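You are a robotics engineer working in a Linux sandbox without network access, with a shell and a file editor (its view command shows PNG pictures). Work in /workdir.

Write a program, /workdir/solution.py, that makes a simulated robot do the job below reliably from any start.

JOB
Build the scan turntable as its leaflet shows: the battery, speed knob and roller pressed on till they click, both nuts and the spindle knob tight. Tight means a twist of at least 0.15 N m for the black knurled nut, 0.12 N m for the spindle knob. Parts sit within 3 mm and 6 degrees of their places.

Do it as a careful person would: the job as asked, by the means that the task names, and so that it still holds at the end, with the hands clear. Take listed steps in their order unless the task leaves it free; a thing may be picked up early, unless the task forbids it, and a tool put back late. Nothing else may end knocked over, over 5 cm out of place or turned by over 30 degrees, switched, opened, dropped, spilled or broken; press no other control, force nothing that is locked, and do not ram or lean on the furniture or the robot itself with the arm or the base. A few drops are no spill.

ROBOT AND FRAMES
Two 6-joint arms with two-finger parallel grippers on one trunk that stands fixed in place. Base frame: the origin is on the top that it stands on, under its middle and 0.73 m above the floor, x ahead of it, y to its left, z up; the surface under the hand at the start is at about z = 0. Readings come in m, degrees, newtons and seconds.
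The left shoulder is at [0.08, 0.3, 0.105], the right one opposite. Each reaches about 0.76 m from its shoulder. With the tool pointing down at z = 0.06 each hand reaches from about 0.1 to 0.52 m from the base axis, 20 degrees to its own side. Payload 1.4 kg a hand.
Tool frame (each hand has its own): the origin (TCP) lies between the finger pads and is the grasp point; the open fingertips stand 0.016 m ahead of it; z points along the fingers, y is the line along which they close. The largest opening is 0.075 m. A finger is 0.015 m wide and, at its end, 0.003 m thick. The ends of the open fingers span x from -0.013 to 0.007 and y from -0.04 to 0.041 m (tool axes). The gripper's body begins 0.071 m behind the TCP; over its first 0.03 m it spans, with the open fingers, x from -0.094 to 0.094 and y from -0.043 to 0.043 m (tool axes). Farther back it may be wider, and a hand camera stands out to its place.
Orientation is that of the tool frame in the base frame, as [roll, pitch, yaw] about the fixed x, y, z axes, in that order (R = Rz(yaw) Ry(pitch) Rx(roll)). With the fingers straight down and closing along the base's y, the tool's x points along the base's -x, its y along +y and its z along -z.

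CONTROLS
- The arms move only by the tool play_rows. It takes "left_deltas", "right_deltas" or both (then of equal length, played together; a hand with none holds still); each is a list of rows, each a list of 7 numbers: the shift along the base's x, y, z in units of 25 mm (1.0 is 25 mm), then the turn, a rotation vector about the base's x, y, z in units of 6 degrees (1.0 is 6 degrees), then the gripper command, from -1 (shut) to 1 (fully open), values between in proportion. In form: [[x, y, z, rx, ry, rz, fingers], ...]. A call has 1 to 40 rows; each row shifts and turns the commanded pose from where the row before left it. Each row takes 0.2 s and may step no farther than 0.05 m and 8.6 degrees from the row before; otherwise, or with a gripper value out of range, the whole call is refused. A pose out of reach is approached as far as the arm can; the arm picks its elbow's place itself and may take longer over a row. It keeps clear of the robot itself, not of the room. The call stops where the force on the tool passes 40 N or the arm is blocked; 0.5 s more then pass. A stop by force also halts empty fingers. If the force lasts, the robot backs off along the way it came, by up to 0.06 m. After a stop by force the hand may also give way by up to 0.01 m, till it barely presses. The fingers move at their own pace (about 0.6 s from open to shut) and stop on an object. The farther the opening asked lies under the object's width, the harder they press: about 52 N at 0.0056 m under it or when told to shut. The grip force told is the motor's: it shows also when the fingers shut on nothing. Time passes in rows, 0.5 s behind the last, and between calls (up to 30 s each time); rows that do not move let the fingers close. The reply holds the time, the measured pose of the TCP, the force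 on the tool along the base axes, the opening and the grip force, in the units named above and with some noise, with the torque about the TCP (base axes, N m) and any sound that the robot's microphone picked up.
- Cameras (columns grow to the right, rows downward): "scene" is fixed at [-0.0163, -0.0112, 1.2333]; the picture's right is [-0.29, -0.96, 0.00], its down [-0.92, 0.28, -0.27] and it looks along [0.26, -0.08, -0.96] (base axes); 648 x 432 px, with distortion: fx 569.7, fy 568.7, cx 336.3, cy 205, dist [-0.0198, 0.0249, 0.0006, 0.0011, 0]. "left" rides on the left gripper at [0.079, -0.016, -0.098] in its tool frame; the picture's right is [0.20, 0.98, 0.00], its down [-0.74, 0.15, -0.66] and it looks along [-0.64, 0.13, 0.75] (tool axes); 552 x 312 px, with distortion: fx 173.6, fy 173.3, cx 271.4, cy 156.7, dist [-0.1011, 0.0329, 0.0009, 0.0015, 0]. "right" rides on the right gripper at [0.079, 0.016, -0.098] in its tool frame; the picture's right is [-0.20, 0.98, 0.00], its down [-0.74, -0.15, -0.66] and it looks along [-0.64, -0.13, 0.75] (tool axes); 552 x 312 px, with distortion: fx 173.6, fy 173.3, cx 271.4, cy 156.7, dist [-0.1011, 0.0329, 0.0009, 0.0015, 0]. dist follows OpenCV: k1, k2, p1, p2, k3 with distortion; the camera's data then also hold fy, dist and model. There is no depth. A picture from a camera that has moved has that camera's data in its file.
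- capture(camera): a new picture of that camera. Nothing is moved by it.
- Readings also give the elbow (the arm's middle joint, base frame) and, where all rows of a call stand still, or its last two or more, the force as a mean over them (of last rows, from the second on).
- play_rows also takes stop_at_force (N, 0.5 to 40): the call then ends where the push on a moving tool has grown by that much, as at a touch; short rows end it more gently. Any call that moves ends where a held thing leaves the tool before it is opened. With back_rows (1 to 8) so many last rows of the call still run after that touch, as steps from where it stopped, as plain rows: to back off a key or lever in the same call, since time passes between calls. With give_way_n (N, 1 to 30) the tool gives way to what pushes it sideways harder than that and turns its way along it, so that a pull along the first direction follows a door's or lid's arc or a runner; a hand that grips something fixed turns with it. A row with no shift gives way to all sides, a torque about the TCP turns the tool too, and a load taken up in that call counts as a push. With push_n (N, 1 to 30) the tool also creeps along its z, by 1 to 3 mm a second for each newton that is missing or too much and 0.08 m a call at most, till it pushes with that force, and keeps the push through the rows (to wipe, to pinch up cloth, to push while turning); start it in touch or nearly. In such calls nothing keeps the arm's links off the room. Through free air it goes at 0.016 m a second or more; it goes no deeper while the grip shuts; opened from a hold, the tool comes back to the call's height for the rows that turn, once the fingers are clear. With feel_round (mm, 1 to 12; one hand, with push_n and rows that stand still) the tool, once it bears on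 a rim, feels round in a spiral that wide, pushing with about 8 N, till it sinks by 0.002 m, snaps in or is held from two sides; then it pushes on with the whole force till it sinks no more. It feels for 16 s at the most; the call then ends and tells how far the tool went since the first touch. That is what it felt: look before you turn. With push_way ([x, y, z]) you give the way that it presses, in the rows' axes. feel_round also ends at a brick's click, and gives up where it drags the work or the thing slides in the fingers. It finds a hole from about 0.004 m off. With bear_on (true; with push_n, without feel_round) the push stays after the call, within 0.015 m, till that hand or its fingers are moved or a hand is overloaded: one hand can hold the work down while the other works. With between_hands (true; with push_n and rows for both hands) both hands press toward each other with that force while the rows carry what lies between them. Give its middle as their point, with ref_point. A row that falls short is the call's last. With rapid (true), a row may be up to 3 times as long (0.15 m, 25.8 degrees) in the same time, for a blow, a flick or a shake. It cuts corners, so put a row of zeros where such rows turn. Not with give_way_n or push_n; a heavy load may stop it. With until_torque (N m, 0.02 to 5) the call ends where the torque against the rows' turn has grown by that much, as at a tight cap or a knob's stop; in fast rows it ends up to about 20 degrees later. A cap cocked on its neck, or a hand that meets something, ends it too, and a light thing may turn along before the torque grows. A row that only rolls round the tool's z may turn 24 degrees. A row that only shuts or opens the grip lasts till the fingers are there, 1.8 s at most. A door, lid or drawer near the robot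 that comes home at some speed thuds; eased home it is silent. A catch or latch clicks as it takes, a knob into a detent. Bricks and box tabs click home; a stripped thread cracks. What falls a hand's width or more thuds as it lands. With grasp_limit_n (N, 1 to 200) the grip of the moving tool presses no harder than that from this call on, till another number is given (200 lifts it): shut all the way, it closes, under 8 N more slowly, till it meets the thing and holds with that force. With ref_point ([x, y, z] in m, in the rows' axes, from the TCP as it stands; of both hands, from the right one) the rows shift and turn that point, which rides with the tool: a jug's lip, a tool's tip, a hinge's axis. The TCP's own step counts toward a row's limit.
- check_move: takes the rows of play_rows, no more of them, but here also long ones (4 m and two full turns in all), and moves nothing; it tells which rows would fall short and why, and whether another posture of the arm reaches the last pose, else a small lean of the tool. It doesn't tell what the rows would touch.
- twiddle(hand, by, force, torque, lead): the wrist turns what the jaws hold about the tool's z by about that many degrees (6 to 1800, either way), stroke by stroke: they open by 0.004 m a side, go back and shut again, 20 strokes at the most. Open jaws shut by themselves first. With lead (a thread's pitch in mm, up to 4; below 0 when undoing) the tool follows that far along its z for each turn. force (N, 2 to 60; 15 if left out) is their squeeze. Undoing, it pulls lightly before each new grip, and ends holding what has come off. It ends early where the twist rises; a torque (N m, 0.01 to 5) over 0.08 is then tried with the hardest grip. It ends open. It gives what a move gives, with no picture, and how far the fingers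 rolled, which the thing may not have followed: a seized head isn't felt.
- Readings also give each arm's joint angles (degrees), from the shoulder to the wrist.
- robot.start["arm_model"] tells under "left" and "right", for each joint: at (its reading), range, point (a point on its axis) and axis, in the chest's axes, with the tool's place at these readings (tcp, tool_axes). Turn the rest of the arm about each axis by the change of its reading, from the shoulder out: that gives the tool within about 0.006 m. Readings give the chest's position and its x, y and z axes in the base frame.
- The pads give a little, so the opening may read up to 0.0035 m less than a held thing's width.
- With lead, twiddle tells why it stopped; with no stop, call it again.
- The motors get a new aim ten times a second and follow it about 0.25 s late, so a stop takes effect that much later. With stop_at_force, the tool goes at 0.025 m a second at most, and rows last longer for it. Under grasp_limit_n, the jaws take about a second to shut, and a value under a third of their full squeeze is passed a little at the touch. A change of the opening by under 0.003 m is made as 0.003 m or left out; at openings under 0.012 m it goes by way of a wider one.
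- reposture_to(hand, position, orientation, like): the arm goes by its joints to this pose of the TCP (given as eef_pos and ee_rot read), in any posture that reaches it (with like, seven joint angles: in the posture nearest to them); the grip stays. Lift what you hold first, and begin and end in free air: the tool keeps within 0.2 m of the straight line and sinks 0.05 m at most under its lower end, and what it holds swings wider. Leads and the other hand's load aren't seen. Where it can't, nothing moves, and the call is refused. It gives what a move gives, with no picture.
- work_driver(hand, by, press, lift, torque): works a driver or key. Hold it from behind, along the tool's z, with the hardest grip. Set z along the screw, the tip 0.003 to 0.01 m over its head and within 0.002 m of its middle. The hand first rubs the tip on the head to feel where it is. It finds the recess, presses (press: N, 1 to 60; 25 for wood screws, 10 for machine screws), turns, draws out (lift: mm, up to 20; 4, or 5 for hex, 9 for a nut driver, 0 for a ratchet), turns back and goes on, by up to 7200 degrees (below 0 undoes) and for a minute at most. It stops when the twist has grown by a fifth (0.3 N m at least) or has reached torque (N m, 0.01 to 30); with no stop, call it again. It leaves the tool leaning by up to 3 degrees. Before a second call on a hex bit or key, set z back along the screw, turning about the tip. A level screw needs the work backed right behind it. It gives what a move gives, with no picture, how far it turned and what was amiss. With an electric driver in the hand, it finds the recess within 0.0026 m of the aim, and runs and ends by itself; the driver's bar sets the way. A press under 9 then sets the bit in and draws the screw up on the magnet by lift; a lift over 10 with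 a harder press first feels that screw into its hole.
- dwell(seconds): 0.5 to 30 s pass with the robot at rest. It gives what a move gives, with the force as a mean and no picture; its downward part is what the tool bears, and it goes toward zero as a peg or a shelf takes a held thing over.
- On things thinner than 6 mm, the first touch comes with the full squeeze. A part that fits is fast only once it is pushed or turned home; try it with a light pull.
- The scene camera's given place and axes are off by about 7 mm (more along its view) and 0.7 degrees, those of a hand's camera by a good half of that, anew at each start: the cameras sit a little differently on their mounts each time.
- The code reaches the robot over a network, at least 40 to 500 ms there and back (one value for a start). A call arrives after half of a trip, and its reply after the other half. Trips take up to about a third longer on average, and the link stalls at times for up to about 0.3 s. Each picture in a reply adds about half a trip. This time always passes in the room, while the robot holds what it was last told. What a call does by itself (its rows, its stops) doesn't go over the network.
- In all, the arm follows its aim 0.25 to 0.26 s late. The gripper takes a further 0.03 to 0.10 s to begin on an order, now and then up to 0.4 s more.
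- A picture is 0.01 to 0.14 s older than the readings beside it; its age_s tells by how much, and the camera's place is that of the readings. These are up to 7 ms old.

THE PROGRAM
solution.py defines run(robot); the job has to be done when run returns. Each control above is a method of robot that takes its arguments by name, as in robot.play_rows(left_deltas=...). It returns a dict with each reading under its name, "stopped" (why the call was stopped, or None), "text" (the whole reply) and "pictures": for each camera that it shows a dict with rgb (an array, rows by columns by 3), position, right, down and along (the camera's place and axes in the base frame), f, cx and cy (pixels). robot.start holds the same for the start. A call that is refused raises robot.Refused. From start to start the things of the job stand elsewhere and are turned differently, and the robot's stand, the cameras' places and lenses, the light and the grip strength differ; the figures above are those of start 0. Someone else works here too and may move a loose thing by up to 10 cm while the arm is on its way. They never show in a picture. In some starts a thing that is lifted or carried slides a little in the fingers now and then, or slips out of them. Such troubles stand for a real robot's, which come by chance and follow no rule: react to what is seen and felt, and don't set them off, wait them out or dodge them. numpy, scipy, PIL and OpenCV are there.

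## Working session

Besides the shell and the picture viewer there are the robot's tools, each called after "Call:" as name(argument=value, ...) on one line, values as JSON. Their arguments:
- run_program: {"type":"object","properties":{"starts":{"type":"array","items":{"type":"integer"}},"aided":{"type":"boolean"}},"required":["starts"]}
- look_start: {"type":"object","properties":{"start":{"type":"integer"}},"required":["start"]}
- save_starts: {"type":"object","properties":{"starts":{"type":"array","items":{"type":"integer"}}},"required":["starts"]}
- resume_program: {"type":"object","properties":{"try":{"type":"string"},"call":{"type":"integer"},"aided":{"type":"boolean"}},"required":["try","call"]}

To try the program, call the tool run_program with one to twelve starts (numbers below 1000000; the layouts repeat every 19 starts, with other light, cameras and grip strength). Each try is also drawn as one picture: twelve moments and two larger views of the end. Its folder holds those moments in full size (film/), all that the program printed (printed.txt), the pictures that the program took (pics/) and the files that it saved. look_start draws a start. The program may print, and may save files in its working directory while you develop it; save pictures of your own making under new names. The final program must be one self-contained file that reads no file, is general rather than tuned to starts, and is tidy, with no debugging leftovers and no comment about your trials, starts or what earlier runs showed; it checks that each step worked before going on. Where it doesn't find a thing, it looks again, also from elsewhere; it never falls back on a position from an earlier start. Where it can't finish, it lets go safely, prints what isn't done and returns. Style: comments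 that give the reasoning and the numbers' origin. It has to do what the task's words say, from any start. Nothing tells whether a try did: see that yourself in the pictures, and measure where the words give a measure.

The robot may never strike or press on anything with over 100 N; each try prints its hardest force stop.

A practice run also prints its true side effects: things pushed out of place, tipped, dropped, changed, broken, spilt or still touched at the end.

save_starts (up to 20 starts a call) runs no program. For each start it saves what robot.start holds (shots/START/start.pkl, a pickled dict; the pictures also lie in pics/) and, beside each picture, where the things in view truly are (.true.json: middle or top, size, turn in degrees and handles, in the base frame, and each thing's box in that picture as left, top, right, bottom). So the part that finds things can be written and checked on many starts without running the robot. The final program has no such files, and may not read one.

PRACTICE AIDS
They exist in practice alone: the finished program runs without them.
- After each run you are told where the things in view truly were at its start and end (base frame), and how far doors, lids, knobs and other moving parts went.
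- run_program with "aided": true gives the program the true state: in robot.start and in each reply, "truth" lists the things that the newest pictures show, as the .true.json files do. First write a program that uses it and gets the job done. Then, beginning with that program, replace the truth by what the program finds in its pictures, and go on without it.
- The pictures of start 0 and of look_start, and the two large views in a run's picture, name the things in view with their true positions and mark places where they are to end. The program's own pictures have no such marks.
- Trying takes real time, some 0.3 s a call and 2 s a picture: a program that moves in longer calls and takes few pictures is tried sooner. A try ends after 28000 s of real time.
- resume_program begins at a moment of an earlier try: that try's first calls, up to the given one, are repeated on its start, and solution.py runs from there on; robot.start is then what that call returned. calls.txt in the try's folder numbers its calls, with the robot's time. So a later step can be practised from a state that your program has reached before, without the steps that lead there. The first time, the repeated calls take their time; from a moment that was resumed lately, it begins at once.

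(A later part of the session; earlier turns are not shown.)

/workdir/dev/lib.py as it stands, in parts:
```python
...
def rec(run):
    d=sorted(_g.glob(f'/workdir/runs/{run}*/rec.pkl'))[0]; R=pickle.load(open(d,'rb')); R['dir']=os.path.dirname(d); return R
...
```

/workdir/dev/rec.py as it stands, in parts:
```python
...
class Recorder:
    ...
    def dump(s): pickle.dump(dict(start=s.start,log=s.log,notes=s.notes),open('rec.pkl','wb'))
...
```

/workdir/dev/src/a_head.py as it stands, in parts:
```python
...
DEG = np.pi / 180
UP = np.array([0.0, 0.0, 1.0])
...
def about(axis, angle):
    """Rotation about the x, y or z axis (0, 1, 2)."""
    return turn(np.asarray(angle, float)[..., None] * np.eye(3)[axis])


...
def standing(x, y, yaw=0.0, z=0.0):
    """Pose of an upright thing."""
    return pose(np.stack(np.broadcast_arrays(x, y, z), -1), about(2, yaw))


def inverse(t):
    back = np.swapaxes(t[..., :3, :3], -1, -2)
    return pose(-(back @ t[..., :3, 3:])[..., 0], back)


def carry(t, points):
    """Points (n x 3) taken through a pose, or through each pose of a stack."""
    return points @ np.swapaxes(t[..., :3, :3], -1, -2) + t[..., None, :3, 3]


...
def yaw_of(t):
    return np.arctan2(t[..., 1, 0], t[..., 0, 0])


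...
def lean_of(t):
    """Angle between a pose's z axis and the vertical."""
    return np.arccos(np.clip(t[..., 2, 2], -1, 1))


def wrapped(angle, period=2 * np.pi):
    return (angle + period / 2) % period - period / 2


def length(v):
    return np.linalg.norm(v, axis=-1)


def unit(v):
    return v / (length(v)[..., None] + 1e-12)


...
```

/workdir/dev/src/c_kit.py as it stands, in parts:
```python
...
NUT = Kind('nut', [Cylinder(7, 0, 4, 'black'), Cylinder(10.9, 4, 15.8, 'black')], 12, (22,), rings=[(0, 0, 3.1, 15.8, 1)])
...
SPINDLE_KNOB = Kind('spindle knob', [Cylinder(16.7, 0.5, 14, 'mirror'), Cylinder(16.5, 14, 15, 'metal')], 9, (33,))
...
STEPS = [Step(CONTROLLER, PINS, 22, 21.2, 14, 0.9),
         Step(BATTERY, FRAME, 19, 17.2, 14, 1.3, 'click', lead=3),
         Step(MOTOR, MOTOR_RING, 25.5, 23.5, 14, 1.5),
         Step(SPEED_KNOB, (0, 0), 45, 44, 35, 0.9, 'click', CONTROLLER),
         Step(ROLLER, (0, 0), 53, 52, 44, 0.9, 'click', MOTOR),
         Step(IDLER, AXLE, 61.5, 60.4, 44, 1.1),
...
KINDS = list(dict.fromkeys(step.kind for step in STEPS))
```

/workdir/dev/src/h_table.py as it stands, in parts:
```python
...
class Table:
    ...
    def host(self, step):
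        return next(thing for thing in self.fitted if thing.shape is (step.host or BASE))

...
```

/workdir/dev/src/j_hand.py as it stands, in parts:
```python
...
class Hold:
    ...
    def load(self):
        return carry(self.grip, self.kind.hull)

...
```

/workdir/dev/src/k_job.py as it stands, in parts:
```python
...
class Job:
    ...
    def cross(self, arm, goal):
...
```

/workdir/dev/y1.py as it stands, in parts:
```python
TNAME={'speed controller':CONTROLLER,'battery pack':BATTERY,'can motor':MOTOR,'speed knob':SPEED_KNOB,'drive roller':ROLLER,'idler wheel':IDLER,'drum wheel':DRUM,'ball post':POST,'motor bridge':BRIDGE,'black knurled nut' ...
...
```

```bash
cd /workdir/dev; cat > t81.py <<'E'
"""t81.py RUN A B : pecks against the truth (in the true base's frame)"""
from lib import *
exec(open('y1.py').readline()); np.set_printoptions(precision=1)
R=rec(sys.argv[1]); a,b=int(sys.argv[2]),int(sys.argv[3]); L=R['log']; B=None
for n in R['notes']:
    if n['tag']=='move': kind=n['kind']; mv=n
    if not a<=n['call']<=b: continue
    if n['tag']=='move': print(n['call'],'move',kind,n['arm'],'tilt %.0f'%(180-np.degrees(lean_of(n['grip']))))
    if n['tag'] in('peck','press','sink','rock'):
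        tr=L[n['call']-1][2].get('truth',[]); B=next((t for t in tr if 'base' in t['name']),B); base=standing(*B['centre'][:2],B['yaw']*DEG)
        tcp=np.array(L[n['call']-1][2][mv['arm']+'_eef_pos']); T=[t for t in tr if getattr(TNAME.get(t['name']),'name','')==kind]
        if not T: print(n['call'],n['tag'],n['at']*1e3); continue
        t=min(T,key=lambda t:length(t['centre']-tcp)); k=TNAME[t['name']]; c=carry(inverse(base),np.array([t['centre']]))[0]
        st=min((s for s in STEPS if s.kind is k),key=lambda s:length(s.at-c[:2])); 
        if st.host:
            h=[u for u in tr if TNAME.get(u['name']) is st.host]
            if h:
                H=standing(*h[0]['centre'][:2],h[0]['yaw']*DEG); c=carry(inverse(H),np.array([t['centre']]))[0]; st=min((s for s in STEPS if s.kind is k),key=lambda s:length(s.at-c[:2]))
        print(n['call'],n['tag'],n['at']*1e3,'h %.1f'%(n['h']*1e3),'| true',(c[:2]-st.at)*1e3,'foot',t['foot_top_z'][0]*1e3,'yaw',round(float(wrapped(t['yaw']-B['yaw'],k.period)),1) if k.period>15 else '','tilt',t['tilt'],'F%.0f'%n['F'][2])
E
python t81.py 032_start21 86 212; python - <<'E'
import pickle
R=pickle.load(open('/workdir/runs/032_start21/rec.pkl','rb')); print([t for t in R['log'][105][2]['truth'] if 'batt' in t['name']])
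E
```

```text
89 move battery left tilt 30
103 peck [-0.2  0.6 21.3] h 21.3 | true [ 1.6 -5. ] foot 23.0 yaw 1.0 tilt 1 F0
104 peck [ 3.9 -1.4 16.8] h 16.8 | true [-1.4 -4. ] foot 20.0 yaw 0.0 tilt 0 F8
105 peck [-6.1 -2.9 16.8] h 16.8 | true [ 6.6 -1. ] foot 20.0 yaw 0.0 tilt 0 F9
106 peck [-0.7  0.8 16.9] h 17.2 | true [ 2.6 -6. ] foot 20.0 yaw 0.0 tilt 0 F9
107 peck [ 0.5  0.5 16.7] h 17.0 | true [ 1.6 -5. ] foot 20.0 yaw 0.0 tilt 0 F9
108 peck [ 0.9 -1.5 16.9] h 17.2 | true [ 1.6 -4. ] foot 20.0 yaw 0.0 tilt 0 F9
109 peck [ 1.  -0.5 16.7] h 17.0 | true [ 0.6 -4. ] foot 20.0 yaw 0.0 tilt 0 F10
110 peck [-0.8 -1.3 16.4] h 16.8 | true [ 2.6 -4. ] foot 20.0 yaw 0.0 tilt 1 F10
111 peck [-0.2  1.6 16.4] h 16.9 | true [ 0.6 -5. ] foot 20.0 yaw 0.0 tilt 0 F7
112 peck [ 0.6 -4.1 13.4] h 13.9 | true [0.6 0. ] foot 16.0 yaw 0.0 tilt 0 F7
113 press [ 0.8 -0.5  9.7] h 10.2 | true [0.6 0. ] foot 16.0 yaw 0.0 tilt 1 F16
114 press [2.1 2.  6.6] h 7.1 | true [ 0.6 -1. ] foot 16.0 yaw 0.0 tilt 1 F23
115 press [2.  2.9 5.4] h 5.9 | true [ 0.6 -1. ] foot 16.0 yaw 0.0 tilt 1 F26
116 press [2.6 4.1 0.3] h 0.8 | true [ 0.6 -1. ] foot 16.0 yaw 0.0 tilt 1 F29
118 peck [ 0.1 -2.  16.7] h 17.3 | true [ 2.6 -3. ] foot 20.0 yaw 0.0 tilt 0 F8
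126 peck [ 0.5  1.7 22.6] h 22.7 | true [ 0.6 -7. ] foot 25.0 yaw 0.0 tilt 2 F-1
127 peck [ 0.5 -5.  13.5] h 13.5 | true [0.6 0. ] foot 16.0 yaw 0.0 tilt 0 F6
128 peck [-3.  -1.5 16.4] h 16.4 | true [ 2.6 -3. ] foot 20.0 yaw 0.0 tilt 1 F8
129 peck [-1.8 -0.9 16.2] h 16.7 | true [ 2.6 -4. ] foot 20.0 yaw 0.0 tilt 1 F8
130 peck [-0.7 -1.4 16.6] h 17.4 | true [ 2.6 -5. ] foot 20.0 yaw 0.0 tilt 0 F8
131 peck [-0.4  0.6 16.2] h 17.0 | true [ 1.6 -6. ] foot 20.0 yaw 0.0 tilt 1 F9
132 peck [ 1.2 -0.4 16.1] h 16.9 | true [-0.4 -5. ] foot 20.0 yaw 0.0 tilt 1 F7
133 peck [ 1.  -1.8 16. ] h 16.8 | true [-0.4 -3. ] foot 20.0 yaw 0.0 tilt 1 F8
134 peck [ 0.5  0.1 16.4] h 17.3 | true [-0.4 -5. ] foot 20.0 yaw 0.0 tilt 1 F8
135 peck [-0.4  0.3 16.1] h 17.0 | true [ 0.6 -5. ] foot 20.0 yaw 0.0 tilt 1 F8
136 peck [ 1.6 -0.9 16.1] h 17.0 | true [-1.4 -4. ] foot 20.0 yaw 0.0 tilt 1 F9
137 peck [ 1.7 -2.5 15.9] h 16.8 | true [-0.4 -3. ] foot 19.0 yaw 0.0 tilt 1 F8
138 peck [ 0.3 -4.9 13.3] h 14.3 | true [0.6 0. ] foot 16.0 yaw 0.0 tilt 1 F6
139 press [ 0.4 -0.8  9.3] h 10.3 | true [0.6 0. ] foot 16.0 yaw 0.0 tilt 1 F15
140 press [1.3 1.8 6.4] h 7.4 | true [0.6 0. ] foot 16.0 yaw 0.0 tilt 0 F20
141 press [1.7 2.1 5.1] h 6.1 | true [0.6 0. ] foot 16.0 yaw 0.0 tilt 0 F24
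142 press [ 2.   3.5 -0.2] h 0.8 | true [0.6 0. ] foot 16.0 yaw 0.0 tilt 0 F28
144 peck [ 0.4 -4.9 12.6] h 13.6 | true [0.6 0. ] foot 16.0 yaw 0.0 tilt 1 F6
145 press [ 0.5 -0.8  9.5] h 10.5 | true [0.6 0. ] foot 16.0 yaw -1.0 tilt 0 F14
146 press [1.4 1.5 6.6] h 7.6 | true [0.6 0. ] foot 16.0 yaw -1.0 tilt 0 F21
147 press [1.4 2.5 4.9] h 5.9 | true [0.6 0. ] foot 16.0 yaw -1.0 tilt 0 F23
148 press [ 1.7  3.7 -0.3] h 0.7 | true [0.6 0. ] foot 16.0 yaw -1.0 tilt 0 F27
166 move battery left tilt 36
180 peck [-0.7  0.7 24.9] h 24.9 | true [ 2.6 -2. ] foot 25.0 yaw -1.0 tilt 0 F0
181 peck [ 2.7 -7.7 18.4] h 18.4 | true [-1.4  6. ] foot 19.0 yaw 0.0 tilt 3 F8
182 peck [-1.2 -0.7 14.2] h 14.2 | true [1.6 0. ] foot 14.0 yaw 0.0 tilt 1 F8
183 peck [ 0.4 -2.  14.4] h 13.5 | true [1.6 0. ] foot 15.0 yaw 0.0 tilt 2 F8
184 press [0.6 2.4 9.8] h 8.9 | true [0.6 0. ] foot 14.0 yaw 0.0 tilt 2 F15
185 press [0.3 4.9 7.7] h 6.8 | true [0.6 0. ] foot 14.0 yaw 0.0 tilt 2 F20
186 press [1.  6.8 2.5] h 1.6 | true [0.6 0. ] foot 14.0 yaw 0.0 tilt 2 F25
187 press [ 1.3  8.2 -0.2] h -1.1 | true [0.6 0. ] foot 14.0 yaw 0.0 tilt 2 F27
189 peck [-1.1 -0.6 14.2] h 13.8 | true [0.6 0. ] foot 15.0 yaw 0.0 tilt 1 F7
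190 press [-0.2  3.2  9.8] h 9.3 | true [0.6 0. ] foot 14.0 yaw 0.0 tilt 2 F16
191 press [0.8 6.1 6.6] h 6.1 | true [0.6 0. ] foot 14.0 yaw 0.0 tilt 2 F20
192 press [0.9 7.1 2.4] h 1.9 | true [0.6 0. ] foot 14.0 yaw 0.0 tilt 2 F24
193 press [1.4 7.8 0.1] h -0.3 | true [0.6 0. ] foot 14.0 yaw 0.0 tilt 1 F30
202 peck [ 0.1 -0.1 24.2] h 24.2 | true [ 1.6 -1. ] foot 24.0 yaw 0.0 tilt 1 F1
203 peck [ 1.7 -2.1 14.9] h 14.9 | true [0.6 0. ] foot 15.0 yaw 0.0 tilt 2 F6
204 peck [-2.2 -1.8 18.3] h 18.3 | true [1.6 2. ] foot 19.0 yaw 0.0 tilt 1 F10
205 peck [-0.2 -0.8 14.8] h 14.0 | true [0.6 0. ] foot 15.0 yaw 0.0 tilt 1 F9
206 press [0.6 3.6 9.9] h 9.1 | true [0.6 0. ] foot 14.0 yaw 0.0 tilt 1 F16
207 press [1.  6.1 7. ] h 6.2 | true [0.6 0. ] foot 14.0 yaw 0.0 tilt 1 F20
208 press [1.4 7.5 3.9] h 3.1 | true [0.6 0. ] foot 14.0 yaw 0.0 tilt 1 F26
[{'name': 'battery pack', 'centre': [0.439, -0.009, 0.03], 'size': [0.052, 0.03, 0.02], 'yaw': 90.0, 'tilt': 0, 'foot_top_z': [0.02, 0.04]}]
```

```bash
cd /workdir/dev; cat > t82.py <<'E'
from lib import *
np.set_printoptions(precision=1)
import glob
for d in sorted(glob.glob('/workdir/runs/03[12]_*')):
    R=rec(os.path.basename(d)); o=''; prev=None
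    for n in R['notes']:
        if n['tag']=='move': mv=n
        if n['tag']=='low': pass
        if n['tag']=='held': w=n['w']
        if n['tag']=='press' and mv['kind'] in sys.argv[1:]:
            if prev['tag']!='press': o+='\n   %d %s tilt %.0f w%.0f e%.0f z%.1f F%.0f:'%(n['call'],mv['arm'][0],180-np.degrees(lean_of(mv['grip'])),w*1e3,R['log'][n['call']-2][2][mv['arm']+'_joint angles'][3],prev['at'][2]*1e3,prev['F'][2])
            o+=' (%.1f F%.0f%s)'%(n['at'][2]*1e3,n['F'][2],'*'*n['snap'])
        if n['tag'] in('peck','press','sink'): prev=n
    print(os.path.basename(d)[2:],o[1:])
E
python t82.py battery
```

```text
1_start20    83 l tilt 18 w29 e64 z11.5 F10: (8.3 F16*)
1_start22    81 l tilt 12 w29 e66 z12.1 F10: (10.0 F16) (8.9 F22*)
1_start23 
1_start25 
1_start28    81 l tilt 12 w29 e75 z12.5 F10: (10.0 F16*)
1_start29    93 r tilt 18 w29 e59 z11.7 F9: (8.7 F14*)
1_start30    85 l tilt 12 w29 e59 z16.6 F2: (10.8 F15) (8.9 F20*)
1_start32    88 l tilt 12 w29 e62 z11.3 F6: (9.0 F14) (7.4 F20*)
1_start34    141 r tilt 10 w29 e91 z11.9 F8: (8.9 F16*)
1_start35    119 r tilt 18 w29 e54 z13.8 F7: (10.8 F14) (7.8 F21*)
1_start36    90 l tilt 30 w29 e53 z14.1 F5: (9.8 F14) (7.8 F19*)
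1_start37    91 l tilt 12 w29 e60 z11.8 F5: (8.4 F15) (7.0 F21) (5.0 F26) (1.2 F28)
   97 l tilt 12 w29 e59 z14.1 F1: (9.0 F15) (7.0 F20*)
2_start20    103 l tilt 18 w29 e63 z13.0 F6: (9.6 F14) (7.9 F22*)
2_start21    113 l tilt 30 w51 e78 z13.4 F7: (9.7 F16) (6.6 F23) (5.4 F26) (0.3 F29)
   139 l tilt 30 w51 e79 z13.3 F6: (9.3 F15) (6.4 F20) (5.1 F24) (-0.2 F28)
   145 l tilt 30 w51 e78 z12.6 F6: (9.5 F14) (6.6 F21) (4.9 F23) (-0.3 F27)
   184 l tilt 36 w51 e87 z14.4 F8: (9.8 F15) (7.7 F20) (2.5 F25) (-0.2 F27)
   190 l tilt 36 w51 e87 z14.2 F7: (9.8 F16) (6.6 F20) (2.4 F24) (0.1 F30)
   206 l tilt 36 w51 e88 z14.8 F9: (9.9 F16) (7.0 F20) (3.9 F26*)
2_start23    141 l tilt 12 w29 e67 z12.9 F7: (8.9 F14*)
2_start24    308 l tilt 12 w29 e64 z12.4 F6: (9.8 F15) (7.8 F20*)
2_start26    104 l tilt 12 w29 e73 z14.2 F6: (11.0 F15*)
2_start27    100 l tilt 24 w51 e52 z13.2 F4: (10.6 F17*)
2_start29    130 r tilt 18 w29 e58 z14.2 F1: (11.1 F16) (9.7 F20) (7.6 F24) (3.8 F28)
   142 r tilt 18 w29 e57 z15.8 F4: (11.1 F14) (8.4 F21) (7.4 F26) (2.9 F27)
   181 l tilt 18 w29 e50 z14.0 F4: (11.3 F14) (9.1 F21*)
2_start30    109 l tilt 12 w29 e61 z12.7 F6: (9.6 F16*)
2_start31    126 l tilt 12 w29 e68 z13.3 F8: (12.3 F17) (10.9 F21*)
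2_start32    102 l tilt 12 w29 e62 z15.4 F-0: (9.3 F13) (6.6 F22*)
2_start36 
2_start37    148 l tilt 12 w29 e60 z12.4 F5: (9.4 F15) (7.5 F20) (5.5 F24) (4.4 F27)
   168 l tilt 12 w29 e60 z12.3 F6: (9.5 F14) (8.5 F20) (6.0 F23) (3.2 F26)
   174 l tilt 12 w29 e60 z12.2 F6: (9.5 F16) (8.4 F21) (6.2 F24) (5.3 F28)
   231 l tilt 12 w29 e59 z13.3 F3: (8.9 F14*)
```

```bash
cd /workdir/dev; cat sv.py | head -30; python sv.py 032_start21 95 98 102 121 125
```

```text
"""sv.py RUN call call ... : the pictures of these calls with their fits drawn in -> v/a.png"""
from lib import *
KIND={k.name:k for k in (s.kind for s in STEPS)}; KIND['base']=BASE
def tile(R,c,half=62,sc=3,draw=True):
    v=View(pic_of(R,c)); N=[n for n in R['notes'] if n['call']==c and 'cam' in n]; items=[]
    if not N: return cv2.resize(gam(v.rgb.astype(np.uint8))[::-1,::-1],(2*half*sc,half*sc))
    v.pose=N[0]['cam']
    for p in hand_pieces(N[0]['w']): v.blank(carry(N[0]['tool'],p),1)
    for n in N:
        if n['tag']!='base': items.insert(0,(KIND[n['kind']],n['pose']))
        else: items.append((Assembly(Thing(KIND[k],p) for k,p in n['fitted']),n['pose']))
    im=overlay(v,items,sc,None,flip=False) if draw else cv2.resize(gam(v.rgb.astype(np.uint8)),None,fx=sc,fy=sc,interpolation=cv2.INTER_CUBIC)
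    u=(v.project(items[0][1][None,:3,3]+UP*.008)[0]*sc).astype(int); h=half*sc
    im=cv2.copyMakeBorder(im,h,h,h,h,0); return im[max(u[1],0):u[1]+2*h,max(u[0],0):u[0]+2*h][::-1,::-1]
if __name__=='__main__':
    R=rec(sys.argv[1]); C=sys.argv[2:]
    mont([tile(R,abs(int(c)),draw=int(c)>0) for c in C],4,labels=C)
```

View /workdir/v/a.png

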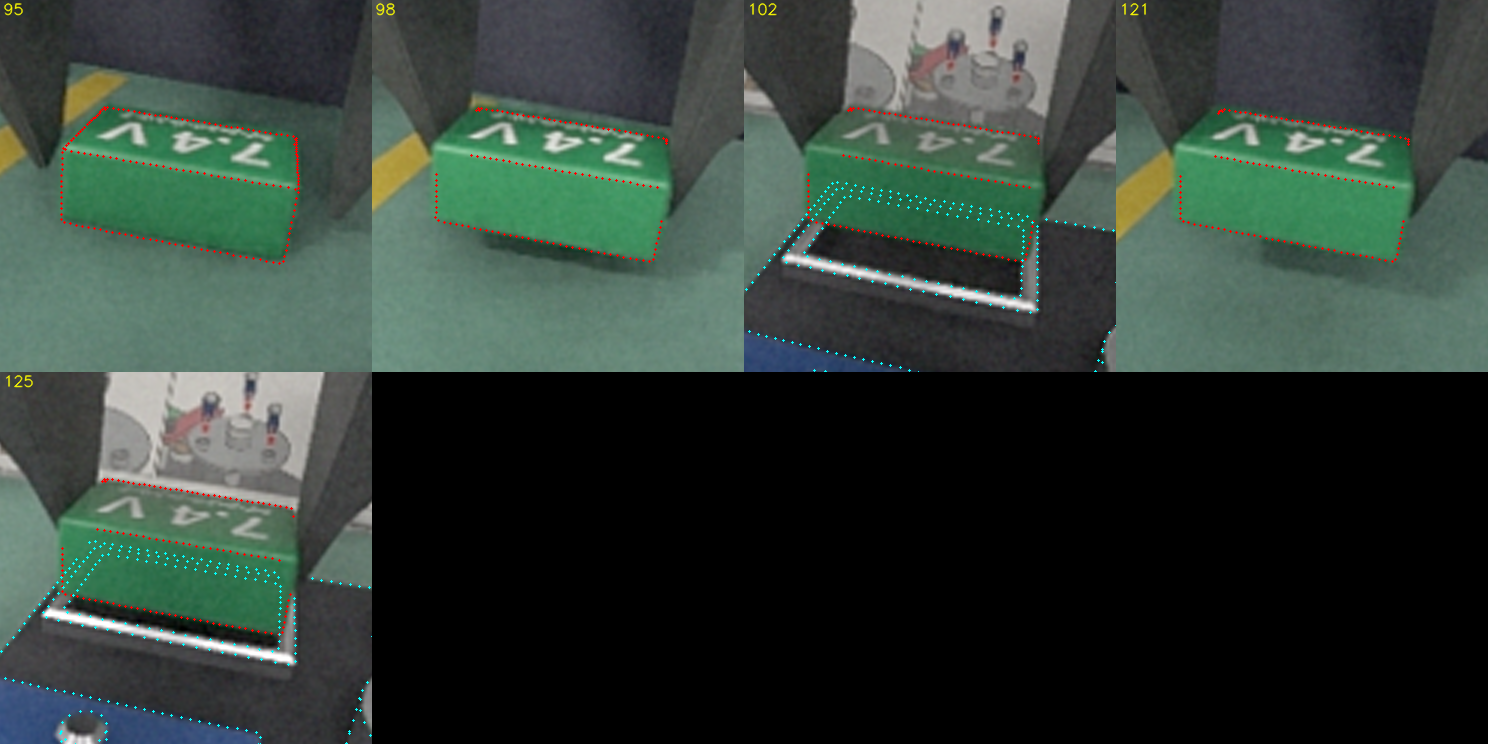

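```bash
cd /workdir/dev; python t81.py 032_start29 86 186 | cut -c1-110; python t81.py 032_start37 117 235 | cut -c1-110
```

```text
89 move battery right tilt 18
102 peck [-0.1  0.1 25.5] h 25.5 | true [ 5.6 -1. ] foot 27.0 yaw 1.0 tilt 2 F-1
103 peck [ 0.1  3.7 16.6] h 16.6 | true [ 5.6 -5. ] foot 20.0 yaw 0.0 tilt 0 F6
104 peck [ 1.  -5.4 17.5] h 17.5 | true [4.6 4. ] foot 20.0 yaw 1.0 tilt 0 F5
105 peck [ 0.2  1.3 16.3] h 16.0 | true [ 6.6 -2. ] foot 20.0 yaw 0.0 tilt 0 F7
106 peck [-1.1 -0.4 16.5] h 16.4 | true [ 6.6 -1. ] foot 19.0 yaw 0.0 tilt 1 F9
107 peck [-0.1 -2.7 16.6] h 16.9 | true [5.6 2. ] foot 20.0 yaw 0.0 tilt 1 F6
108 peck [-0.9 -1.8 16.3] h 16.7 | true [7.6 1. ] foot 19.0 yaw 0.0 tilt 1 F9
109 peck [ 0.  -1.5 16.2] h 16.8 | true [5.6 0. ] foot 19.0 yaw 0.0 tilt 1 F7
110 peck [ 1.9 -0.9 16.3] h 16.9 | true [3.6 0. ] foot 19.0 yaw 0.0 tilt 1 F4
111 peck [ 1.3  0.5 16.1] h 16.8 | true [ 4.6 -1. ] foot 19.0 yaw 0.0 tilt 1 F5
112 peck [-0.1  0.1 16. ] h 16.7 | true [ 5.6 -2. ] foot 19.0 yaw 0.0 tilt 1 F7
120 peck [-1.7 -0.1 22. ] h 21.9 | true [ 5.6 -2. ] foot 22.0 yaw 1.0 tilt 3 F1
121 peck [-0.7  3.8 17.6] h 17.6 | true [ 5.6 -5. ] foot 20.0 yaw 1.0 tilt 2 F5
122 peck [ 1.1 -6.2 18.4] h 18.4 | true [2.6 3. ] foot 20.0 yaw 1.0 tilt 2 F4
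123 peck [-1.3 -1.8 17. ] h 16.1 | true [ 4.6 -1. ] foot 18.0 yaw 1.0 tilt 2 F6
124 peck [-1.5 -1.6 17. ] h 16.4 | true [ 5.6 -1. ] foot 19.0 yaw 1.0 tilt 2 F6
125 peck [-0.9 -1.9 17. ] h 16.7 | true [4.6 0. ] foot 19.0 yaw 1.0 tilt 2 F7
126 peck [-0.1  0.5 18.4] h 18.3 | true [ 4.6 -3. ] foot 20.0 yaw 1.0 tilt 2 F6
127 peck [-1.  -0.  18.6] h 18.1 | true [ 4.6 -3. ] foot 20.0 yaw 1.0 tilt 2 F6
128 peck [ 0.2 -1.7 17.3] h 16.5 | true [ 3.6 -1. ] foot 19.0 yaw 1.0 tilt 2 F5
129 peck [ 3.5 -2.4 14.2] h 13.7 | true [0.6 0. ] foot 16.0 yaw 1.0 tilt 1 F1
130 press [ 1.3 -1.2 11.1] h 10.5 | true [0.6 0. ] foot 15.0 yaw 1.0 tilt 1 F16
131 press [ 0.6 -0.3  9.7] h 9.2 | true [0.6 0. ] foot 15.0 yaw 1.0 tilt 1 F20
132 press [-0.3  1.5  7.6] h 7.1 | true [0.6 0. ] foot 15.0 yaw 1.0 tilt 1 F24
133 press [-1.   2.1  3.8] h 3.2 | true [0.6 0. ] foot 15.0 yaw 1.0 tilt 1 F28
135 peck [ 2.   2.4 18.3] h 17.9 | true [ 2.6 -4. ] foot 20.0 yaw 1.0 tilt 1 F6
136 peck [ 1.8  0.6 18. ] h 17.3 | true [ 2.6 -3. ] foot 20.0 yaw 1.0 tilt 1 F7
137 peck [-0.5  1.9 17.6] h 16.9 | true [ 4.6 -4. ] foot 20.0 yaw 1.0 tilt 1 F9
138 peck [-1.3  1.4 17.6] h 16.9 | true [ 5.6 -4. ] foot 20.0 yaw 1.0 tilt 1 F6
139 peck [ 0.9 -2.  17.1] h 16.5 | true [2.6 0. ] foot 19.0 yaw 1.0 tilt 1 F6
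140 peck [-3.4  3.4 17.9] h 17.4 | true [ 7.6 -6. ] foot 20.0 yaw 1.0 tilt 1 F9
141 peck [ 2.5 -3.2 15.8] h 15.3 | true [1.6 1. ] foot 17.0 yaw 1.0 tilt 1 F4
142 press [ 1.3 -1.  11.1] h 10.6 | true [0.6 0. ] foot 15.0 yaw 1.0 tilt 1 F14
143 press [0.5 0.4 8.4] h 8.0 | true [0.6 0. ] foot 15.0 yaw 1.0 tilt 1 F21
144 press [0.2 0.9 7.4] h 6.9 | true [0.6 0. ] foot 15.0 yaw 1.0 tilt 1 F26
145 press [-1.4  2.5  2.9] h 2.4 | true [0.6 0. ] foot 15.0 yaw 1.0 tilt 1 F27
162 move battery left tilt 18
176 peck [ 1.2 -2.1 21.1] h 21.2 | true [-1.4 -1. ] foot 21.0 yaw 0.0 tilt 1 F0
177 peck [ 0.6 -1.3 23.1] h 23.2 | true [-1.4  0. ] foot 24.0 yaw 0.0 tilt 1 F-0
178 peck [ 0.2  5.4 18.7] h 18.7 | true [-1.4  6. ] foot 20.0 yaw 0.0 tilt 0 F7
179 peck [-1.9 -5.4 18.6] h 18.6 | true [-4.4 -4. ] foot 20.0 yaw 0.0 tilt 0 F5
180 peck [ 1.8  0.2 14. ] h 12.9 | true [0.6 0. ] foot 15.0 yaw 0.0 tilt 0 F4
181 press [ 1.6 -1.9 11.3] h 10.1 | true [0.6 0. ] foot 15.0 yaw 0.0 tilt 0 F14
182 press [ 1.7 -2.7  9.1] h 7.9 | true [0.6 0. ] foot 14.0 yaw 0.0 tilt 0 F21
126 move battery left tilt 12
139 peck [ 0.1 -2.1 19.9] h 19.9 | true [-2.2 -1.2] foot 22.0 yaw 1.0 tilt 1 F-0
140 peck [ 2.4  0.2 31.5] h 31.5 | true [-0.3  0.9] foot 33.0 yaw 1.0 tilt 1 F-0
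141 peck [-0.6 -1.4 22.4] h 22.4 | true [-2.3 -0.2] foot 24.0 yaw 0.0 tilt 1 F0
142 peck [-0.   5.5 17. ] h 17.0 | true [-1.7  5.8] foot 20.0 yaw 1.0 tilt 1 F6
143 peck [ 0.1 -5.5 16.8] h 16.8 | true [-3.  -4.3] foot 20.0 yaw 1.0 tilt 1 F7
144 peck [ 1.2  2.1 17. ] h 17.2 | true [0.6 2. ] foot 20.0 yaw 1.0 tilt 1 F5
145 peck [ 0.2 -1.8 16.3] h 16.4 | true [-2.3 -0.2] foot 20.0 yaw 1.0 tilt 1 F8
146 peck [-0.  -0.5 16.8] h 17.1 | true [-2.3  0.8] foot 20.0 yaw 0.0 tilt 1 F6
147 peck [ 1.2 -0.7 12.4] h 12.7 | true [-0.3 -0.1] foot 15.0 yaw 0.0 tilt 0 F5
148 press [ 2.2 -2.9  9.4] h 9.7 | true [-0.3 -0.1] foot 15.0 yaw 0.0 tilt 0 F15
149 press [ 3.3 -3.6  7.5] h 7.8 | true [-0.3 -0.1] foot 14.0 yaw 0.0 tilt 0 F20
150 press [ 2.7 -5.1  5.5] h 5.8 | true [-0.3 -0.1] foot 14.0 yaw 0.0 tilt 1 F24
151 press [ 2.8 -5.5  4.4] h 4.7 | true [-0.3 -0.1] foot 14.0 yaw 0.0 tilt 1 F27
153 peck [-1.9  1.6 16.9] h 17.2 | true [-4.5  2.6] foot 20.0 yaw 1.0 tilt 1 F6
154 peck [-1.7  2.2 16.5] h 16.8 | true [-4.5  3.6] foot 19.0 yaw 0.0 tilt 1 F6
155 peck [-1.6  0.  16.4] h 16.8 | true [-4.4  1.6] foot 19.0 yaw 0.0 tilt 1 F4
156 peck [-0.3  1.7 16.6] h 17.1 | true [-2.5  2.7] foot 20.0 yaw 0.0 tilt 1 F5
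164 peck [ 1.2 -0.1 24.1] h 24.1 | true [-0.3 -0.1] foot 27.0 yaw 0.0 tilt 1 F0
165 peck [-0.3  5.8 17.5] h 17.5 | true [-2.7  5.7] foot 20.0 yaw 1.0 tilt 1 F4
166 peck [ 0.4 -7.2 16.4] h 16.4 | true [-1.8 -6.2] foot 20.0 yaw 0.0 tilt 1 F4
167 peck [ 1.3 -0.4 12.3] h 12.0 | true [-0.3 -0.1] foot 15.0 yaw 0.0 tilt 1 F6
168 press [ 1.9 -2.2  9.5] h 9.3 | true [-0.3 -0.1] foot 15.0 yaw 0.0 tilt 1 F14
169 press [ 1.8 -2.2  8.5] h 8.3 | true [-0.3 -0.1] foot 15.0 yaw 0.0 tilt 1 F20
170 press [ 1.  -3.9  6. ] h 5.8 | true [-0.3 -0.1] foot 15.0 yaw 0.0 tilt 1 F23
171 press [ 1.1 -4.6  3.2] h 3.0 | true [-0.3 -0.1] foot 15.0 yaw 0.0 tilt 1 F26
173 peck [ 0.   0.2 12.2] h 12.0 | true [-0.3 -0.1] foot 15.0 yaw 0.0 tilt 1 F6
174 press [ 1.  -1.7  9.5] h 9.3 | true [-0.3 -0.1] foot 15.0 yaw 0.0 tilt 1 F16
175 press [ 1.9 -2.5  8.4] h 8.2 | true [-0.3 -0.1] foot 15.0 yaw 0.0 tilt 1 F21
176 press [ 1.4 -4.1  6.2] h 6.0 | true [-0.3 -0.1] foot 15.0 yaw 0.0 tilt 2 F24
177 press [ 1.5 -4.5  5.3] h 5.1 | true [-0.3 -0.1] foot 15.0 yaw 0.0 tilt 2 F28
195 move battery right tilt 24
207 move battery left tilt 12
220 peck [ 1.  -0.5 23.2] h 23.2 | true [-1.3  0.8] foot 25.0 yaw 0.0 tilt 1 F0
221 peck [ 0.6  2.7 17.2] h 17.2 | true [-1.5  3.8] foot 20.0 yaw 0.0 tilt 1 F5
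222 peck [ 0.1 -5.4 17. ] h 17.0 | true [-3.  -3.3] foot 20.0 yaw 0.0 tilt 1 F6
223 peck [-0.2 -1.5 17.3] h 17.2 | true [-2.3 -0.2] foot 20.0 yaw 0.0 tilt 1 F5
224 peck [-0.5 -0.5 17.5] h 17.4 | true [-3.3  0.7] foot 20.0 yaw 0.0 tilt 1 F5
225 peck [ 0.6  0.5 17.5] h 17.3 | true [-2.4  1.7] foot 20.0 yaw 0.0 tilt 1 F4
226 peck [ 0.   0.5 17.6] h 17.4 | true [-2.4  1.7] foot 20.0 yaw 0.0 tilt 1 F4
227 peck [-1.6  0.3 17.5] h 17.3 | true [-3.3  0.7] foot 20.0 yaw 0.0 tilt 1 F5
228 peck [ 1.1  1.1 17.4] h 17.1 | true [-1.5  2.8] foot 20.0 yaw 0.0 tilt 1 F5
229 peck [-3.  -0.9 17.6] h 17.4 | true [-5.3  0.5] foot 20.0 yaw 0.0 tilt 1 F6
230 peck [ 3.4 -1.8 13.3] h 13.1 | true [ 0.7 -0. ] foot 15.0 yaw 0.0 tilt 0 F3
231 press [ 3.2 -3.6  8.9] h 8.7 | true [ 0.8 -1. ] foot 14.0 yaw 0.0 tilt 1 F14
```

```bash
cd /workdir/dev; cat rec.py; python t82.py "speed knob" roller | cut -c1-100 | awk 'NF>1' | grep -c '\*'; python t82.py "speed knob" roller | cut -c1-120 | grep -v 'F1[0-9]\*' 
```

```text
# ===== DEV ONLY =====
import pickle, time, traceback, base64, zlib
np.set_printoptions(precision=2,suppress=True,linewidth=200)
class Recorder:
    def __init__(s,robot): s._r=robot; s.start=robot.start; s.Refused=robot.Refused; s.log=[]; s.truth=robot.start.get('truth'); s.notes=[]; s.t=0
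    def __getattr__(s,name):
        f=getattr(s._r,name)
        def call(**kw):
            t0=time.time()
            try: r=f(**kw)
            except s.Refused as e: s.log.append((name,kw,('refused',str(e)),0)); raise
            q=dict(r); q['pictures']={k:{a:b for a,b in v.items() if a!='rgb'} for k,v in (r.get('pictures') or {}).items()}
            s.log.append((name,kw,q,time.time()-t0)); s.truth=r.get('truth') or s.truth; s.t=r.get('time_s',s.t)
            return r
        return call
    def dump(s): pickle.dump(dict(start=s.start,log=s.log,notes=s.notes),open('rec.pkl','wb'))
REC=None
def _plain(v):
    if isinstance(v,Shape): return getattr(v,'name','base')
    if isinstance(v,(list,tuple)): return [_plain(x) for x in v]
    return v.copy() if isinstance(v,np.ndarray) else v
def note(tag,**kw): REC.notes.append(dict(tag=tag,call=len(REC.log),**{k:_plain(v) for k,v in kw.items()}))
def say(*a): print('[%d %.0f]'%(len(REC.log),REC.t),*a)
_run=run
def run(robot):
    global REC
    REC=Recorder(robot); t0=time.time()
    try: _run(REC)
    except Exception: print(' | '.join(l.strip() for l in traceback.format_exc().splitlines() if l.strip('~^ '))[-420:])
    finally: REC.dump(); print('wall %.0f calls %d sim %.0f'%(time.time()-t0,len(REC.log),REC.t))
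import io
def _named(): return {id(v):k for k,v in globals().items() if isinstance(v,type) and v.__module__==Recorder.__module__ or isinstance(v,Shape) or type(v).__name__=='Step'}
def checkpoint(obj):
    names=_named()
    class P(pickle.Pickler):
        def persistent_id(s,o): return 'REC' if o is REC else names.get(id(o))
    f=io.BytesIO(); P(f,4).dump(obj); open('ck_%d.pkl'%(len(REC.log)+BASECALL),'wb').write(f.getvalue())
def restore():
    class U(pickle.Unpickler):
        def persistent_load(s,k): return globals()[k]
    return U(io.BytesIO(zlib.decompress(base64.b64decode(STATE)))).load()
42
   173 r tilt 12 w15 e71 z48.4 F4: (40.1 F12) (37.9 F21*)
1_start25 
   220 l tilt 10 w15 e74 z48.3 F5: (39.8 F14) (37.9 F21*)
1_start29    163 l tilt 18 w19 e79 z35.1 F10: (33.7 F15) (32.0 F20*)
1_start36 
2_start23    191 l tilt 12 w19 e86 z35.1 F9: (32.6 F15) (30.9 F20*)
2_start24    355 l tilt 12 w18 e86 z35.3 F9: (33.1 F15) (31.6 F20*)
2_start29    314 l tilt 18 w19 e78 z35.7 F8: (33.9 F14) (32.1 F20*)
   183 r tilt 12 w15 e70 z42.0 F10: (39.4 F14) (37.5 F20*)
2_start32    167 l tilt 12 w19 e86 z34.5 F7: (32.9 F15) (31.3 F20*)
2_start36    173 l tilt 45 w18 e102 z32.0 F3: (27.4 F17)
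```

```bash
cd /workdir/dev; python t81.py 032_start29 186 294 | cut -c1-100 | awk 'NR%2==1' | head -30;  python t81.py 032_start31 131 220 | cut -c1-100; python t81.py 032_start27 104 148 | cut -c1-100
```

```text
189 move motor left tilt 24
206 peck [ 0.5  0.3 23.4] h 23.3 | true [-2.4 -3. ] foot 26.0 yaw  tilt 0 F8
208 peck [-0.8 -0.  23.6] h 23.5 | true [-3.4 -4. ] foot 26.0 yaw  tilt 0 F10
210 peck [ 1.5  0.2 23.3] h 23.3 | true [-2.4 -1. ] foot 26.0 yaw  tilt 1 F9
212 peck [-3.4 -0.5 23.5] h 23.6 | true [-4.4 -5. ] foot 26.0 yaw  tilt 1 F10
221 peck [-2.1  0.9 27.7] h 27.7 | true [-4.4 -6. ] foot 27.0 yaw  tilt 3 F-2
223 peck [ 0.8 -0.6 25.8] h 25.8 | true [-2.4 -4. ] foot 26.0 yaw  tilt 1 F7
225 peck [-0.2  1.8 25.3] h 23.4 | true [-3.4 -5. ] foot 26.0 yaw  tilt 1 F6
227 peck [-2.6 -0.2 25. ] h 23.3 | true [-4.4 -6. ] foot 26.0 yaw  tilt 1 F7
229 peck [ 1.5  0.9 25.5] h 23.8 | true [-2.4 -3. ] foot 26.0 yaw  tilt 1 F7
231 peck [ 2.1 -3.4 25.8] h 24.1 | true [ 0.6 -4. ] foot 26.0 yaw  tilt 1 F6
233 peck [-3.4  1.4 24.7] h 23.0 | true [-5.4 -7. ] foot 26.0 yaw  tilt 1 F9
235 peck [-3.2  3.1 25.2] h 23.5 | true [-7.4 -5. ] foot 26.0 yaw  tilt 1 F10
237 peck [-2.2 -1.  25.2] h 23.5 | true [-3.4 -6. ] foot 26.0 yaw  tilt 1 F9
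255 move motor left tilt 24
282 peck [-0.4 -0.7 31.1] h 31.1 | true [-2.4 -3. ] foot 33.0 yaw  tilt 1 F-0
284 peck [ 0.9  0.1 23.4] h 23.3 | true [-2.4 -1. ] foot 26.0 yaw  tilt 1 F7
286 peck [ 0.9  0.4 23.2] h 23.2 | true [-3.4 -1. ] foot 26.0 yaw  tilt 1 F8
288 peck [-1.8  1.7 23.5] h 23.6 | true [-4.4 -4. ] foot 26.0 yaw  tilt 1 F6
290 sink [ 3.2 -2.8 10.9] h 11.0 | true [0.6 0. ] foot 14.0 yaw  tilt 1 F10
134 move motor left tilt 18
150 peck [-1.3 -2.7 27.5] h 27.6 | true [-4.4 -0.8] foot 31.0 yaw  tilt 1 F-1
151 peck [ 1.   0.3 32. ] h 32.1 | true [-4.4  1.2] foot 35.0 yaw  tilt 1 F-0
152 peck [-0.6 -0.7 22.5] h 22.5 | true [-5.4 -0.8] foot 26.0 yaw  tilt 1 F8
153 peck [ 0.5 -0.  22.3] h 22.7 | true [-4.4  0.2] foot 26.0 yaw  tilt 1 F7
154 peck [ 1.4 -1.6 22.5] h 23.4 | true [-3.4  1.2] foot 26.0 yaw  tilt 1 F7
155 peck [-0.2  1.  22.5] h 23.4 | true [-6.4  0.3] foot 26.0 yaw  tilt 0 F7
156 peck [ 2.  -1.  22.4] h 23.4 | true [-4.3  2.2] foot 26.0 yaw  tilt 0 F6
157 peck [-3.4  1.3 22.3] h 23.3 | true [-8.5 -1.7] foot 26.0 yaw  tilt 0 F7
158 peck [ 3.2 -1.9 22.3] h 23.3 | true [-3.3  3.2] foot 26.0 yaw  tilt 0 F8
159 peck [-0.2 -2.8 22.2] h 23.2 | true [-4.4 -0.8] foot 26.0 yaw  tilt 0 F5
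167 peck [ 0.3 -1.7 30.6] h 30.6 | true [-4.4  0.2] foot 33.0 yaw  tilt 1 F0
168 peck [-0.6 -1.5 23.1] h 23.1 | true [-4.4 -0.8] foot 26.0 yaw  tilt 1 F9
169 peck [-0.8 -0.2 23. ] h 23.1 | true [-5.4  0.2] foot 26.0 yaw  tilt 1 F8
170 peck [-0.3 -1.  22.7] h 23.0 | true [-5.4  0.2] foot 26.0 yaw  tilt 1 F8
171 peck [ 0.9 -1.  22.9] h 23.3 | true [-5.4  1.2] foot 26.0 yaw  tilt 1 F11
172 peck [ 0.9  0.3 22.9] h 23.4 | true [-5.4  1.2] foot 26.0 yaw  tilt 1 F9
173 peck [-0.8  2.3 23.2] h 23.7 | true [-7.4  0.3] foot 26.0 yaw  tilt 1 F8
174 peck [ 2.3 -0.9 22.9] h 23.4 | true [-4.3  3.2] foot 26.0 yaw  tilt 1 F8
175 peck [ 1.5 -4.  22.3] h 22.8 | true [-2.4  1.1] foot 25.0 yaw  tilt 3 F9
176 peck [-2.4 -0.  22.5] h 23.2 | true [-7.5 -1.7] foot 25.0 yaw  tilt 3 F10
177 peck [ 4.  -2.2 23.1] h 23.8 | true [-2.3  4.1] foot 25.0 yaw  tilt 2 F9
178 peck [-2.5  1.  23. ] h 23.7 | true [-8.4 -0.7] foot 25.0 yaw  tilt 2 F9
179 peck [-0.9  3.8 22.9] h 23.5 | true [-9.4  1.4] foot 25.0 yaw  tilt 3 F9
180 peck [ 2.3 -2.6 22.5] h 23.1 | true [-3.3  2.2] foot 25.0 yaw  tilt 3 F9
181 peck [ 2.6 -2.6 22.3] h 23.0 | true [-2.3  2.1] foot 25.0 yaw  tilt 3 F10
182 peck [ 1.9 -3.1 22.5] h 23.2 | true [-2.4  1.1] foot 25.0 yaw  tilt 3 F9
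183 peck [-4.8  1.9 23.2] h 23.9 | true [-9.6 -3.6] foot 25.0 yaw  tilt 3 F8
200 move motor left tilt 18
213 peck [-1.7  0.4 27.7] h 27.8 | true [-2.4  0.1] foot 30.0 yaw  tilt 1 F0
214 peck [-1.6  0.8 23.5] h 23.5 | true [-2.5 -0.9] foot 26.0 yaw  tilt 1 F9
215 peck [-2.7 -1.6 17.1] h 17.0 | true [-0.4  0. ] foot 19.0 yaw  tilt 2 F1
216 sink [-3.4 -1.8 12. ] h 11.8 | true [-0.4  0. ] foot 14.0 yaw  tilt 2 F4
107 move motor left tilt 24
120 peck [-1.6 -0.4 29.3] h 29.3 | true [-3.4 -1. ] foot 31.0 yaw  tilt 1 F0
121 peck [-1.5  0.1 22.9] h 22.9 | true [-4.4  0. ] foot 26.0 yaw  tilt 0 F6
122 peck [ 2.  -0.9 22.8] h 23.2 | true [-2.4  3. ] foot 26.0 yaw  tilt 1 F4
123 peck [ 1.2 -0.4 23.2] h 23.6 | true [-3.4  2. ] foot 26.0 yaw  tilt 1 F6
124 peck [ 0.5  0.8 23.1] h 23.5 | true [-4.4  2. ] foot 26.0 yaw  tilt 1 F5
125 peck [-0.1 -0.4 23.1] h 23.6 | true [-3.4  1. ] foot 26.0 yaw  tilt 1 F5
126 peck [ 3.5 -2.6 23.1] h 23.6 | true [-0.4  4. ] foot 26.0 yaw  tilt 1 F5
127 peck [-3.   3.2 22.8] h 23.2 | true [-6.4 -1. ] foot 26.0 yaw  tilt 1 F6
128 peck [ 2.9 -3.3 22.9] h 23.3 | true [-0.4  3. ] foot 26.0 yaw  tilt 1 F5
136 peck [ 0.3 -1.4 31.6] h 31.5 | true [-1.4 -2. ] foot 33.0 yaw  tilt 1 F-2
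137 peck [-0.4  0.5 23.1] h 23.1 | true [-3.4 -1. ] foot 26.0 yaw  tilt 0 F7
138 peck [ 1.3 -0.7 23.4] h 23.6 | true [-2.4  1. ] foot 26.0 yaw  tilt 1 F5
139 peck [ 0.7  0.8 23.1] h 23.2 | true [-3.4  0. ] foot 26.0 yaw  tilt 1 F9
140 peck [ 0.7  0.6 23.1] h 23.3 | true [-3.4  0. ] foot 26.0 yaw  tilt 1 F6
141 peck [-1.2 -1.1 23.5] h 23.8 | true [-2.4 -2. ] foot 26.0 yaw  tilt 1 F6
142 peck [-3.3  1.3 23. ] h 23.2 | true [-4.4 -4. ] foot 26.0 yaw  tilt 1 F4
143 peck [ 2.  -3.6 11.7] h 12.0 | true [1.6 0. ] foot 14.0 yaw  tilt 1 F1
144 sink [ 1.1 -4.1 11.1] h 11.4 | true [1.6 0. ] foot 14.0 yaw  tilt 1 F6
```

```bash
cd /workdir/dev; cat > t83.py <<'E'
"""error of the held part (true - reckoned) at the air pecks, along and across the line of sight"""
from t69 import *
def collect(runs):
  out=[]
  for run in runs:
    R=rec(run); L=R['log']; B=None; state=None
    for n in R['notes']:
        t=n['tag']
        if t=='move': mv=n; state=dict(run=run,call=n['call'],kind=n['kind'],arm=n['arm'],tilt=180-np.degrees(lean_of(n['grip'])),held=[],E=[],rest=[])
        if state is None: continue
        if t=='ident' and n['kind']==mv['kind'] and length(n['pose'][:2,3]-mv['pose'][:2,3])<.02 and 'low' not in state: state['ident']=n
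        if t=='low': state['low']=n
        if t=='held': state['held'].append(n)
        if t=='base': state['base']=n
        if t=='peck' and len(state['held'])==2:
            tr=L[n['call']-1][2].get('truth',[]); B=next((t for t in tr if 'base' in t['name']),B); T=[t for t in tr if getattr(TNAME.get(t['name']),'name','')==mv['kind']]
            if not T or B is None: continue
            h=state['held'][1]; t=min(T,key=lambda t:length(t['centre']-h['tool'][:3,3])); k=TNAME[t['name']]; base=standing(*B['centre'][:2],B['yaw']*DEG)
            seat=min((s for s in STEPS if s.kind is k),key=lambda s:length(carry(base,np.r_[s.at,0][None])[0,:2]-t['centre'][:2]))
            fin=[u for u in [x for l in L[n['call']:n['call']+250] if l[0]=='capture' and l[1]['camera']=='scene' for x in l[2].get('truth',[])] if TNAME.get(u['name']) is k and length(np.subtract(u['centre'],t['centre'])[:2])<.012 and u['centre'][2]>.02]
            if not fin or n['depth']<seat.top: 
                if n['depth']<seat.top: state['rest'].append(n['at'][2]-seat.rim)
                continue
            f=fin[0]; true=np.subtract(t['centre'],f['centre']); true[:2]+=0; yaw=yaw_of(state['base']['pose'])+mv['turn']+(0 if not seat.host else yaw_of([p for kk,p in state['base']['fitted'] if kk==seat.host.name][0]))
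            reck=about(2,yaw)@(n['at']-seat.seat*UP)+(h['pose'][:3,2]-UP)*k.height/2
            state['E'].append(true-reck); state['R']=h
            if len(state['E'])==1: out.append(state)
  for s in out:
    h=s['R']; a=unit(h['pose'][:3,3]+.012*UP-h['cam'][:3,3]); y=unit(np.cross(UP,a)); x=np.cross(y,a); e=np.mean(s['E'],0)*1e3
    s['e']=np.array([e@a,e@x,e@y]); s['theta']=np.degrees(np.arccos(-a[2])); s['ez']=e[2]; s['eh']=e@unit(a*[1,1,0])
  return out
if __name__=='__main__':
    O=collect([os.path.basename(d) for d in sorted(glob.glob('/workdir/runs/03[12]_*'))]); pickle.dump(O,open('/tmp/O.pkl','wb'))
    for k in KINDS:
        S=[s for s in O if s['kind']==k.name]; E=np.array([s['e'] for s in S]); print('%-17s %3d mean'%(k.name,len(S)),E.mean(0),'sd',E.std(0),'min/max',E[:,0].min().round(1),E[:,0].max().round(1),'theta %.0f'%np.mean([s['theta'] for s in S]))
    for lo,hi in((0,35),(35,45),(45,55),(55,62),(62,90)):
        E=np.array([s['e'] for s in O if lo<=s['theta']<hi]); print(lo,len(E),E.mean(0),E.std(0))
E
python t83.py
```

```text
speed controller   24 mean [-0.3 -0.   0.3] sd [0.8 0.8 0.9] min/max -2.3 1.2 theta 51
battery            26 mean [-2.5 -0.6  0.3] sd [1.7 0.9 0.9] min/max -5.6 1.3 theta 50
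motor              24 mean [-2.8  0.5  0.5] sd [2.2 1.1 1.6] min/max -7.0 5.4 theta 49
speed knob         25 mean [-0.1 -0.5  0.8] sd [1.4 1.1 1.5] min/max -2.0 5.1 theta 44
roller             22 mean [-1.7 -1.2  0.6] sd [1.7 1.  1. ] min/max -6.0 2.5 theta 42
idler              22 mean [-0.6  0.2 -0.5] sd [0.4 1.1 0.9] min/max -1.3 0.5 theta 55
drum               22 mean [ 0.   0.2 -0. ] sd [0.7 0.4 0.9] min/max -1.1 1.7 theta 54
ball post          64 mean [-1.4  0.2  0.4] sd [1.2 1.4 1.4] min/max -3.8 1.6 theta 30
bridge             21 mean [-0.5 -0.  -0.1] sd [0.7 0.7 0.8] min/max -2.8 0.8 theta 52
nut                18 mean [2.3 4.3 0.5] sd [4.2 5.4 1. ] min/max -1.8 10.9 theta 54
platter            19 mean [0.4 0.2 1.2] sd [0.8 0.7 0.6] min/max -1.2 1.9 theta 49
spindle knob        4 mean [-0.3 -0.4 -0.1] sd [0.9 0.4 0.8] min/max -1.7 0.5 theta 54
marker peg         51 mean [-2.2  0.1  0.3] sd [1.5 1.5 1.7] min/max -5.6 2.8 theta 39
0 71 [-1.4 -0.5 -0.3] [1.4 1.7 1.4]
35 51 [-1.5  0.6  1.1] [2.1 1.6 1.2]
45 168 [-1.   0.3  0.5] [2.2 2.1 1.1]
55 33 [-0.7  0.7  0.3] [1.9 2.4 1.1]
62 19 [ 0.2  0.1 -0.6] [1.9 0.9 1. ]
```

```bash
cd /workdir/dev; cat > t84.py <<'E'
from t69 import *
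O=pickle.load(open('/tmp/O.pkl','rb'))
for k in KINDS:
    if k in(NUT,SPINDLE_KNOB): continue
    rows=[]
    for s in O:
        if s['kind']!=k.name or 'ident' not in s: continue
        h0,h1=s['held']; a=unit(h0['pose'][:3,3]+.012*UP-h0['cam'][:3,3]); lo=s['low']; al=unit(lo['pose'][:3,3]+.012*UP-lo['cam'][:3,3])
        a1=unit(h1['pose'][:3,3]+.012*UP-h1['cam'][:3,3]); mid=lambda P:carry(P,k.middle[None])[0]
        rows.append([s['e'][0],s['ident']['pose'][2,3]*1e3,lo['pose'][2,3]*1e3,(mid(lo['pose'])-mid(s['ident']['pose']))@al*1e3,(mid(h0['pose'])-mid(h0['guess']))@a*1e3,(mid(h1['pose'])-mid(h1['guess']))@a1*1e3,np.mean(s['rest'][:1] or [np.nan])*1e3])
    A=np.array(rows); print('%-17s'%k.name,len(A),'e, identz, lowz, dlow, dheld0, dheld1',A[:,:6].mean(0),A[:,:6].std(0),'corr',np.corrcoef(A[:,:6].T)[0,1:].round(1))
E
python t84.py
```

```text
speed controller  24 e, identz, lowz, dlow, dheld0, dheld1 [-0.3  0.2  0.7 -0.5 -0.2 -0.9] [0.8 1.  1.  0.5 0.5 0.3] corr [ 0.3  0.2 -0.1 -0.3  0.6]Traceback (most recent call last):
  File "/workdir/dev/t84.py", line 8, in <module>
    h0,h1=s['held']; a=unit(h0['pose'][:3,3]+.012*UP-h0['cam'][:3,3]); lo=s['low']; al=unit(lo['pose'][:3,3]+.012*UP-lo['cam'][:3,3])
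    ^^^^^
ValueError: too many values to unpack (expected 2)
```

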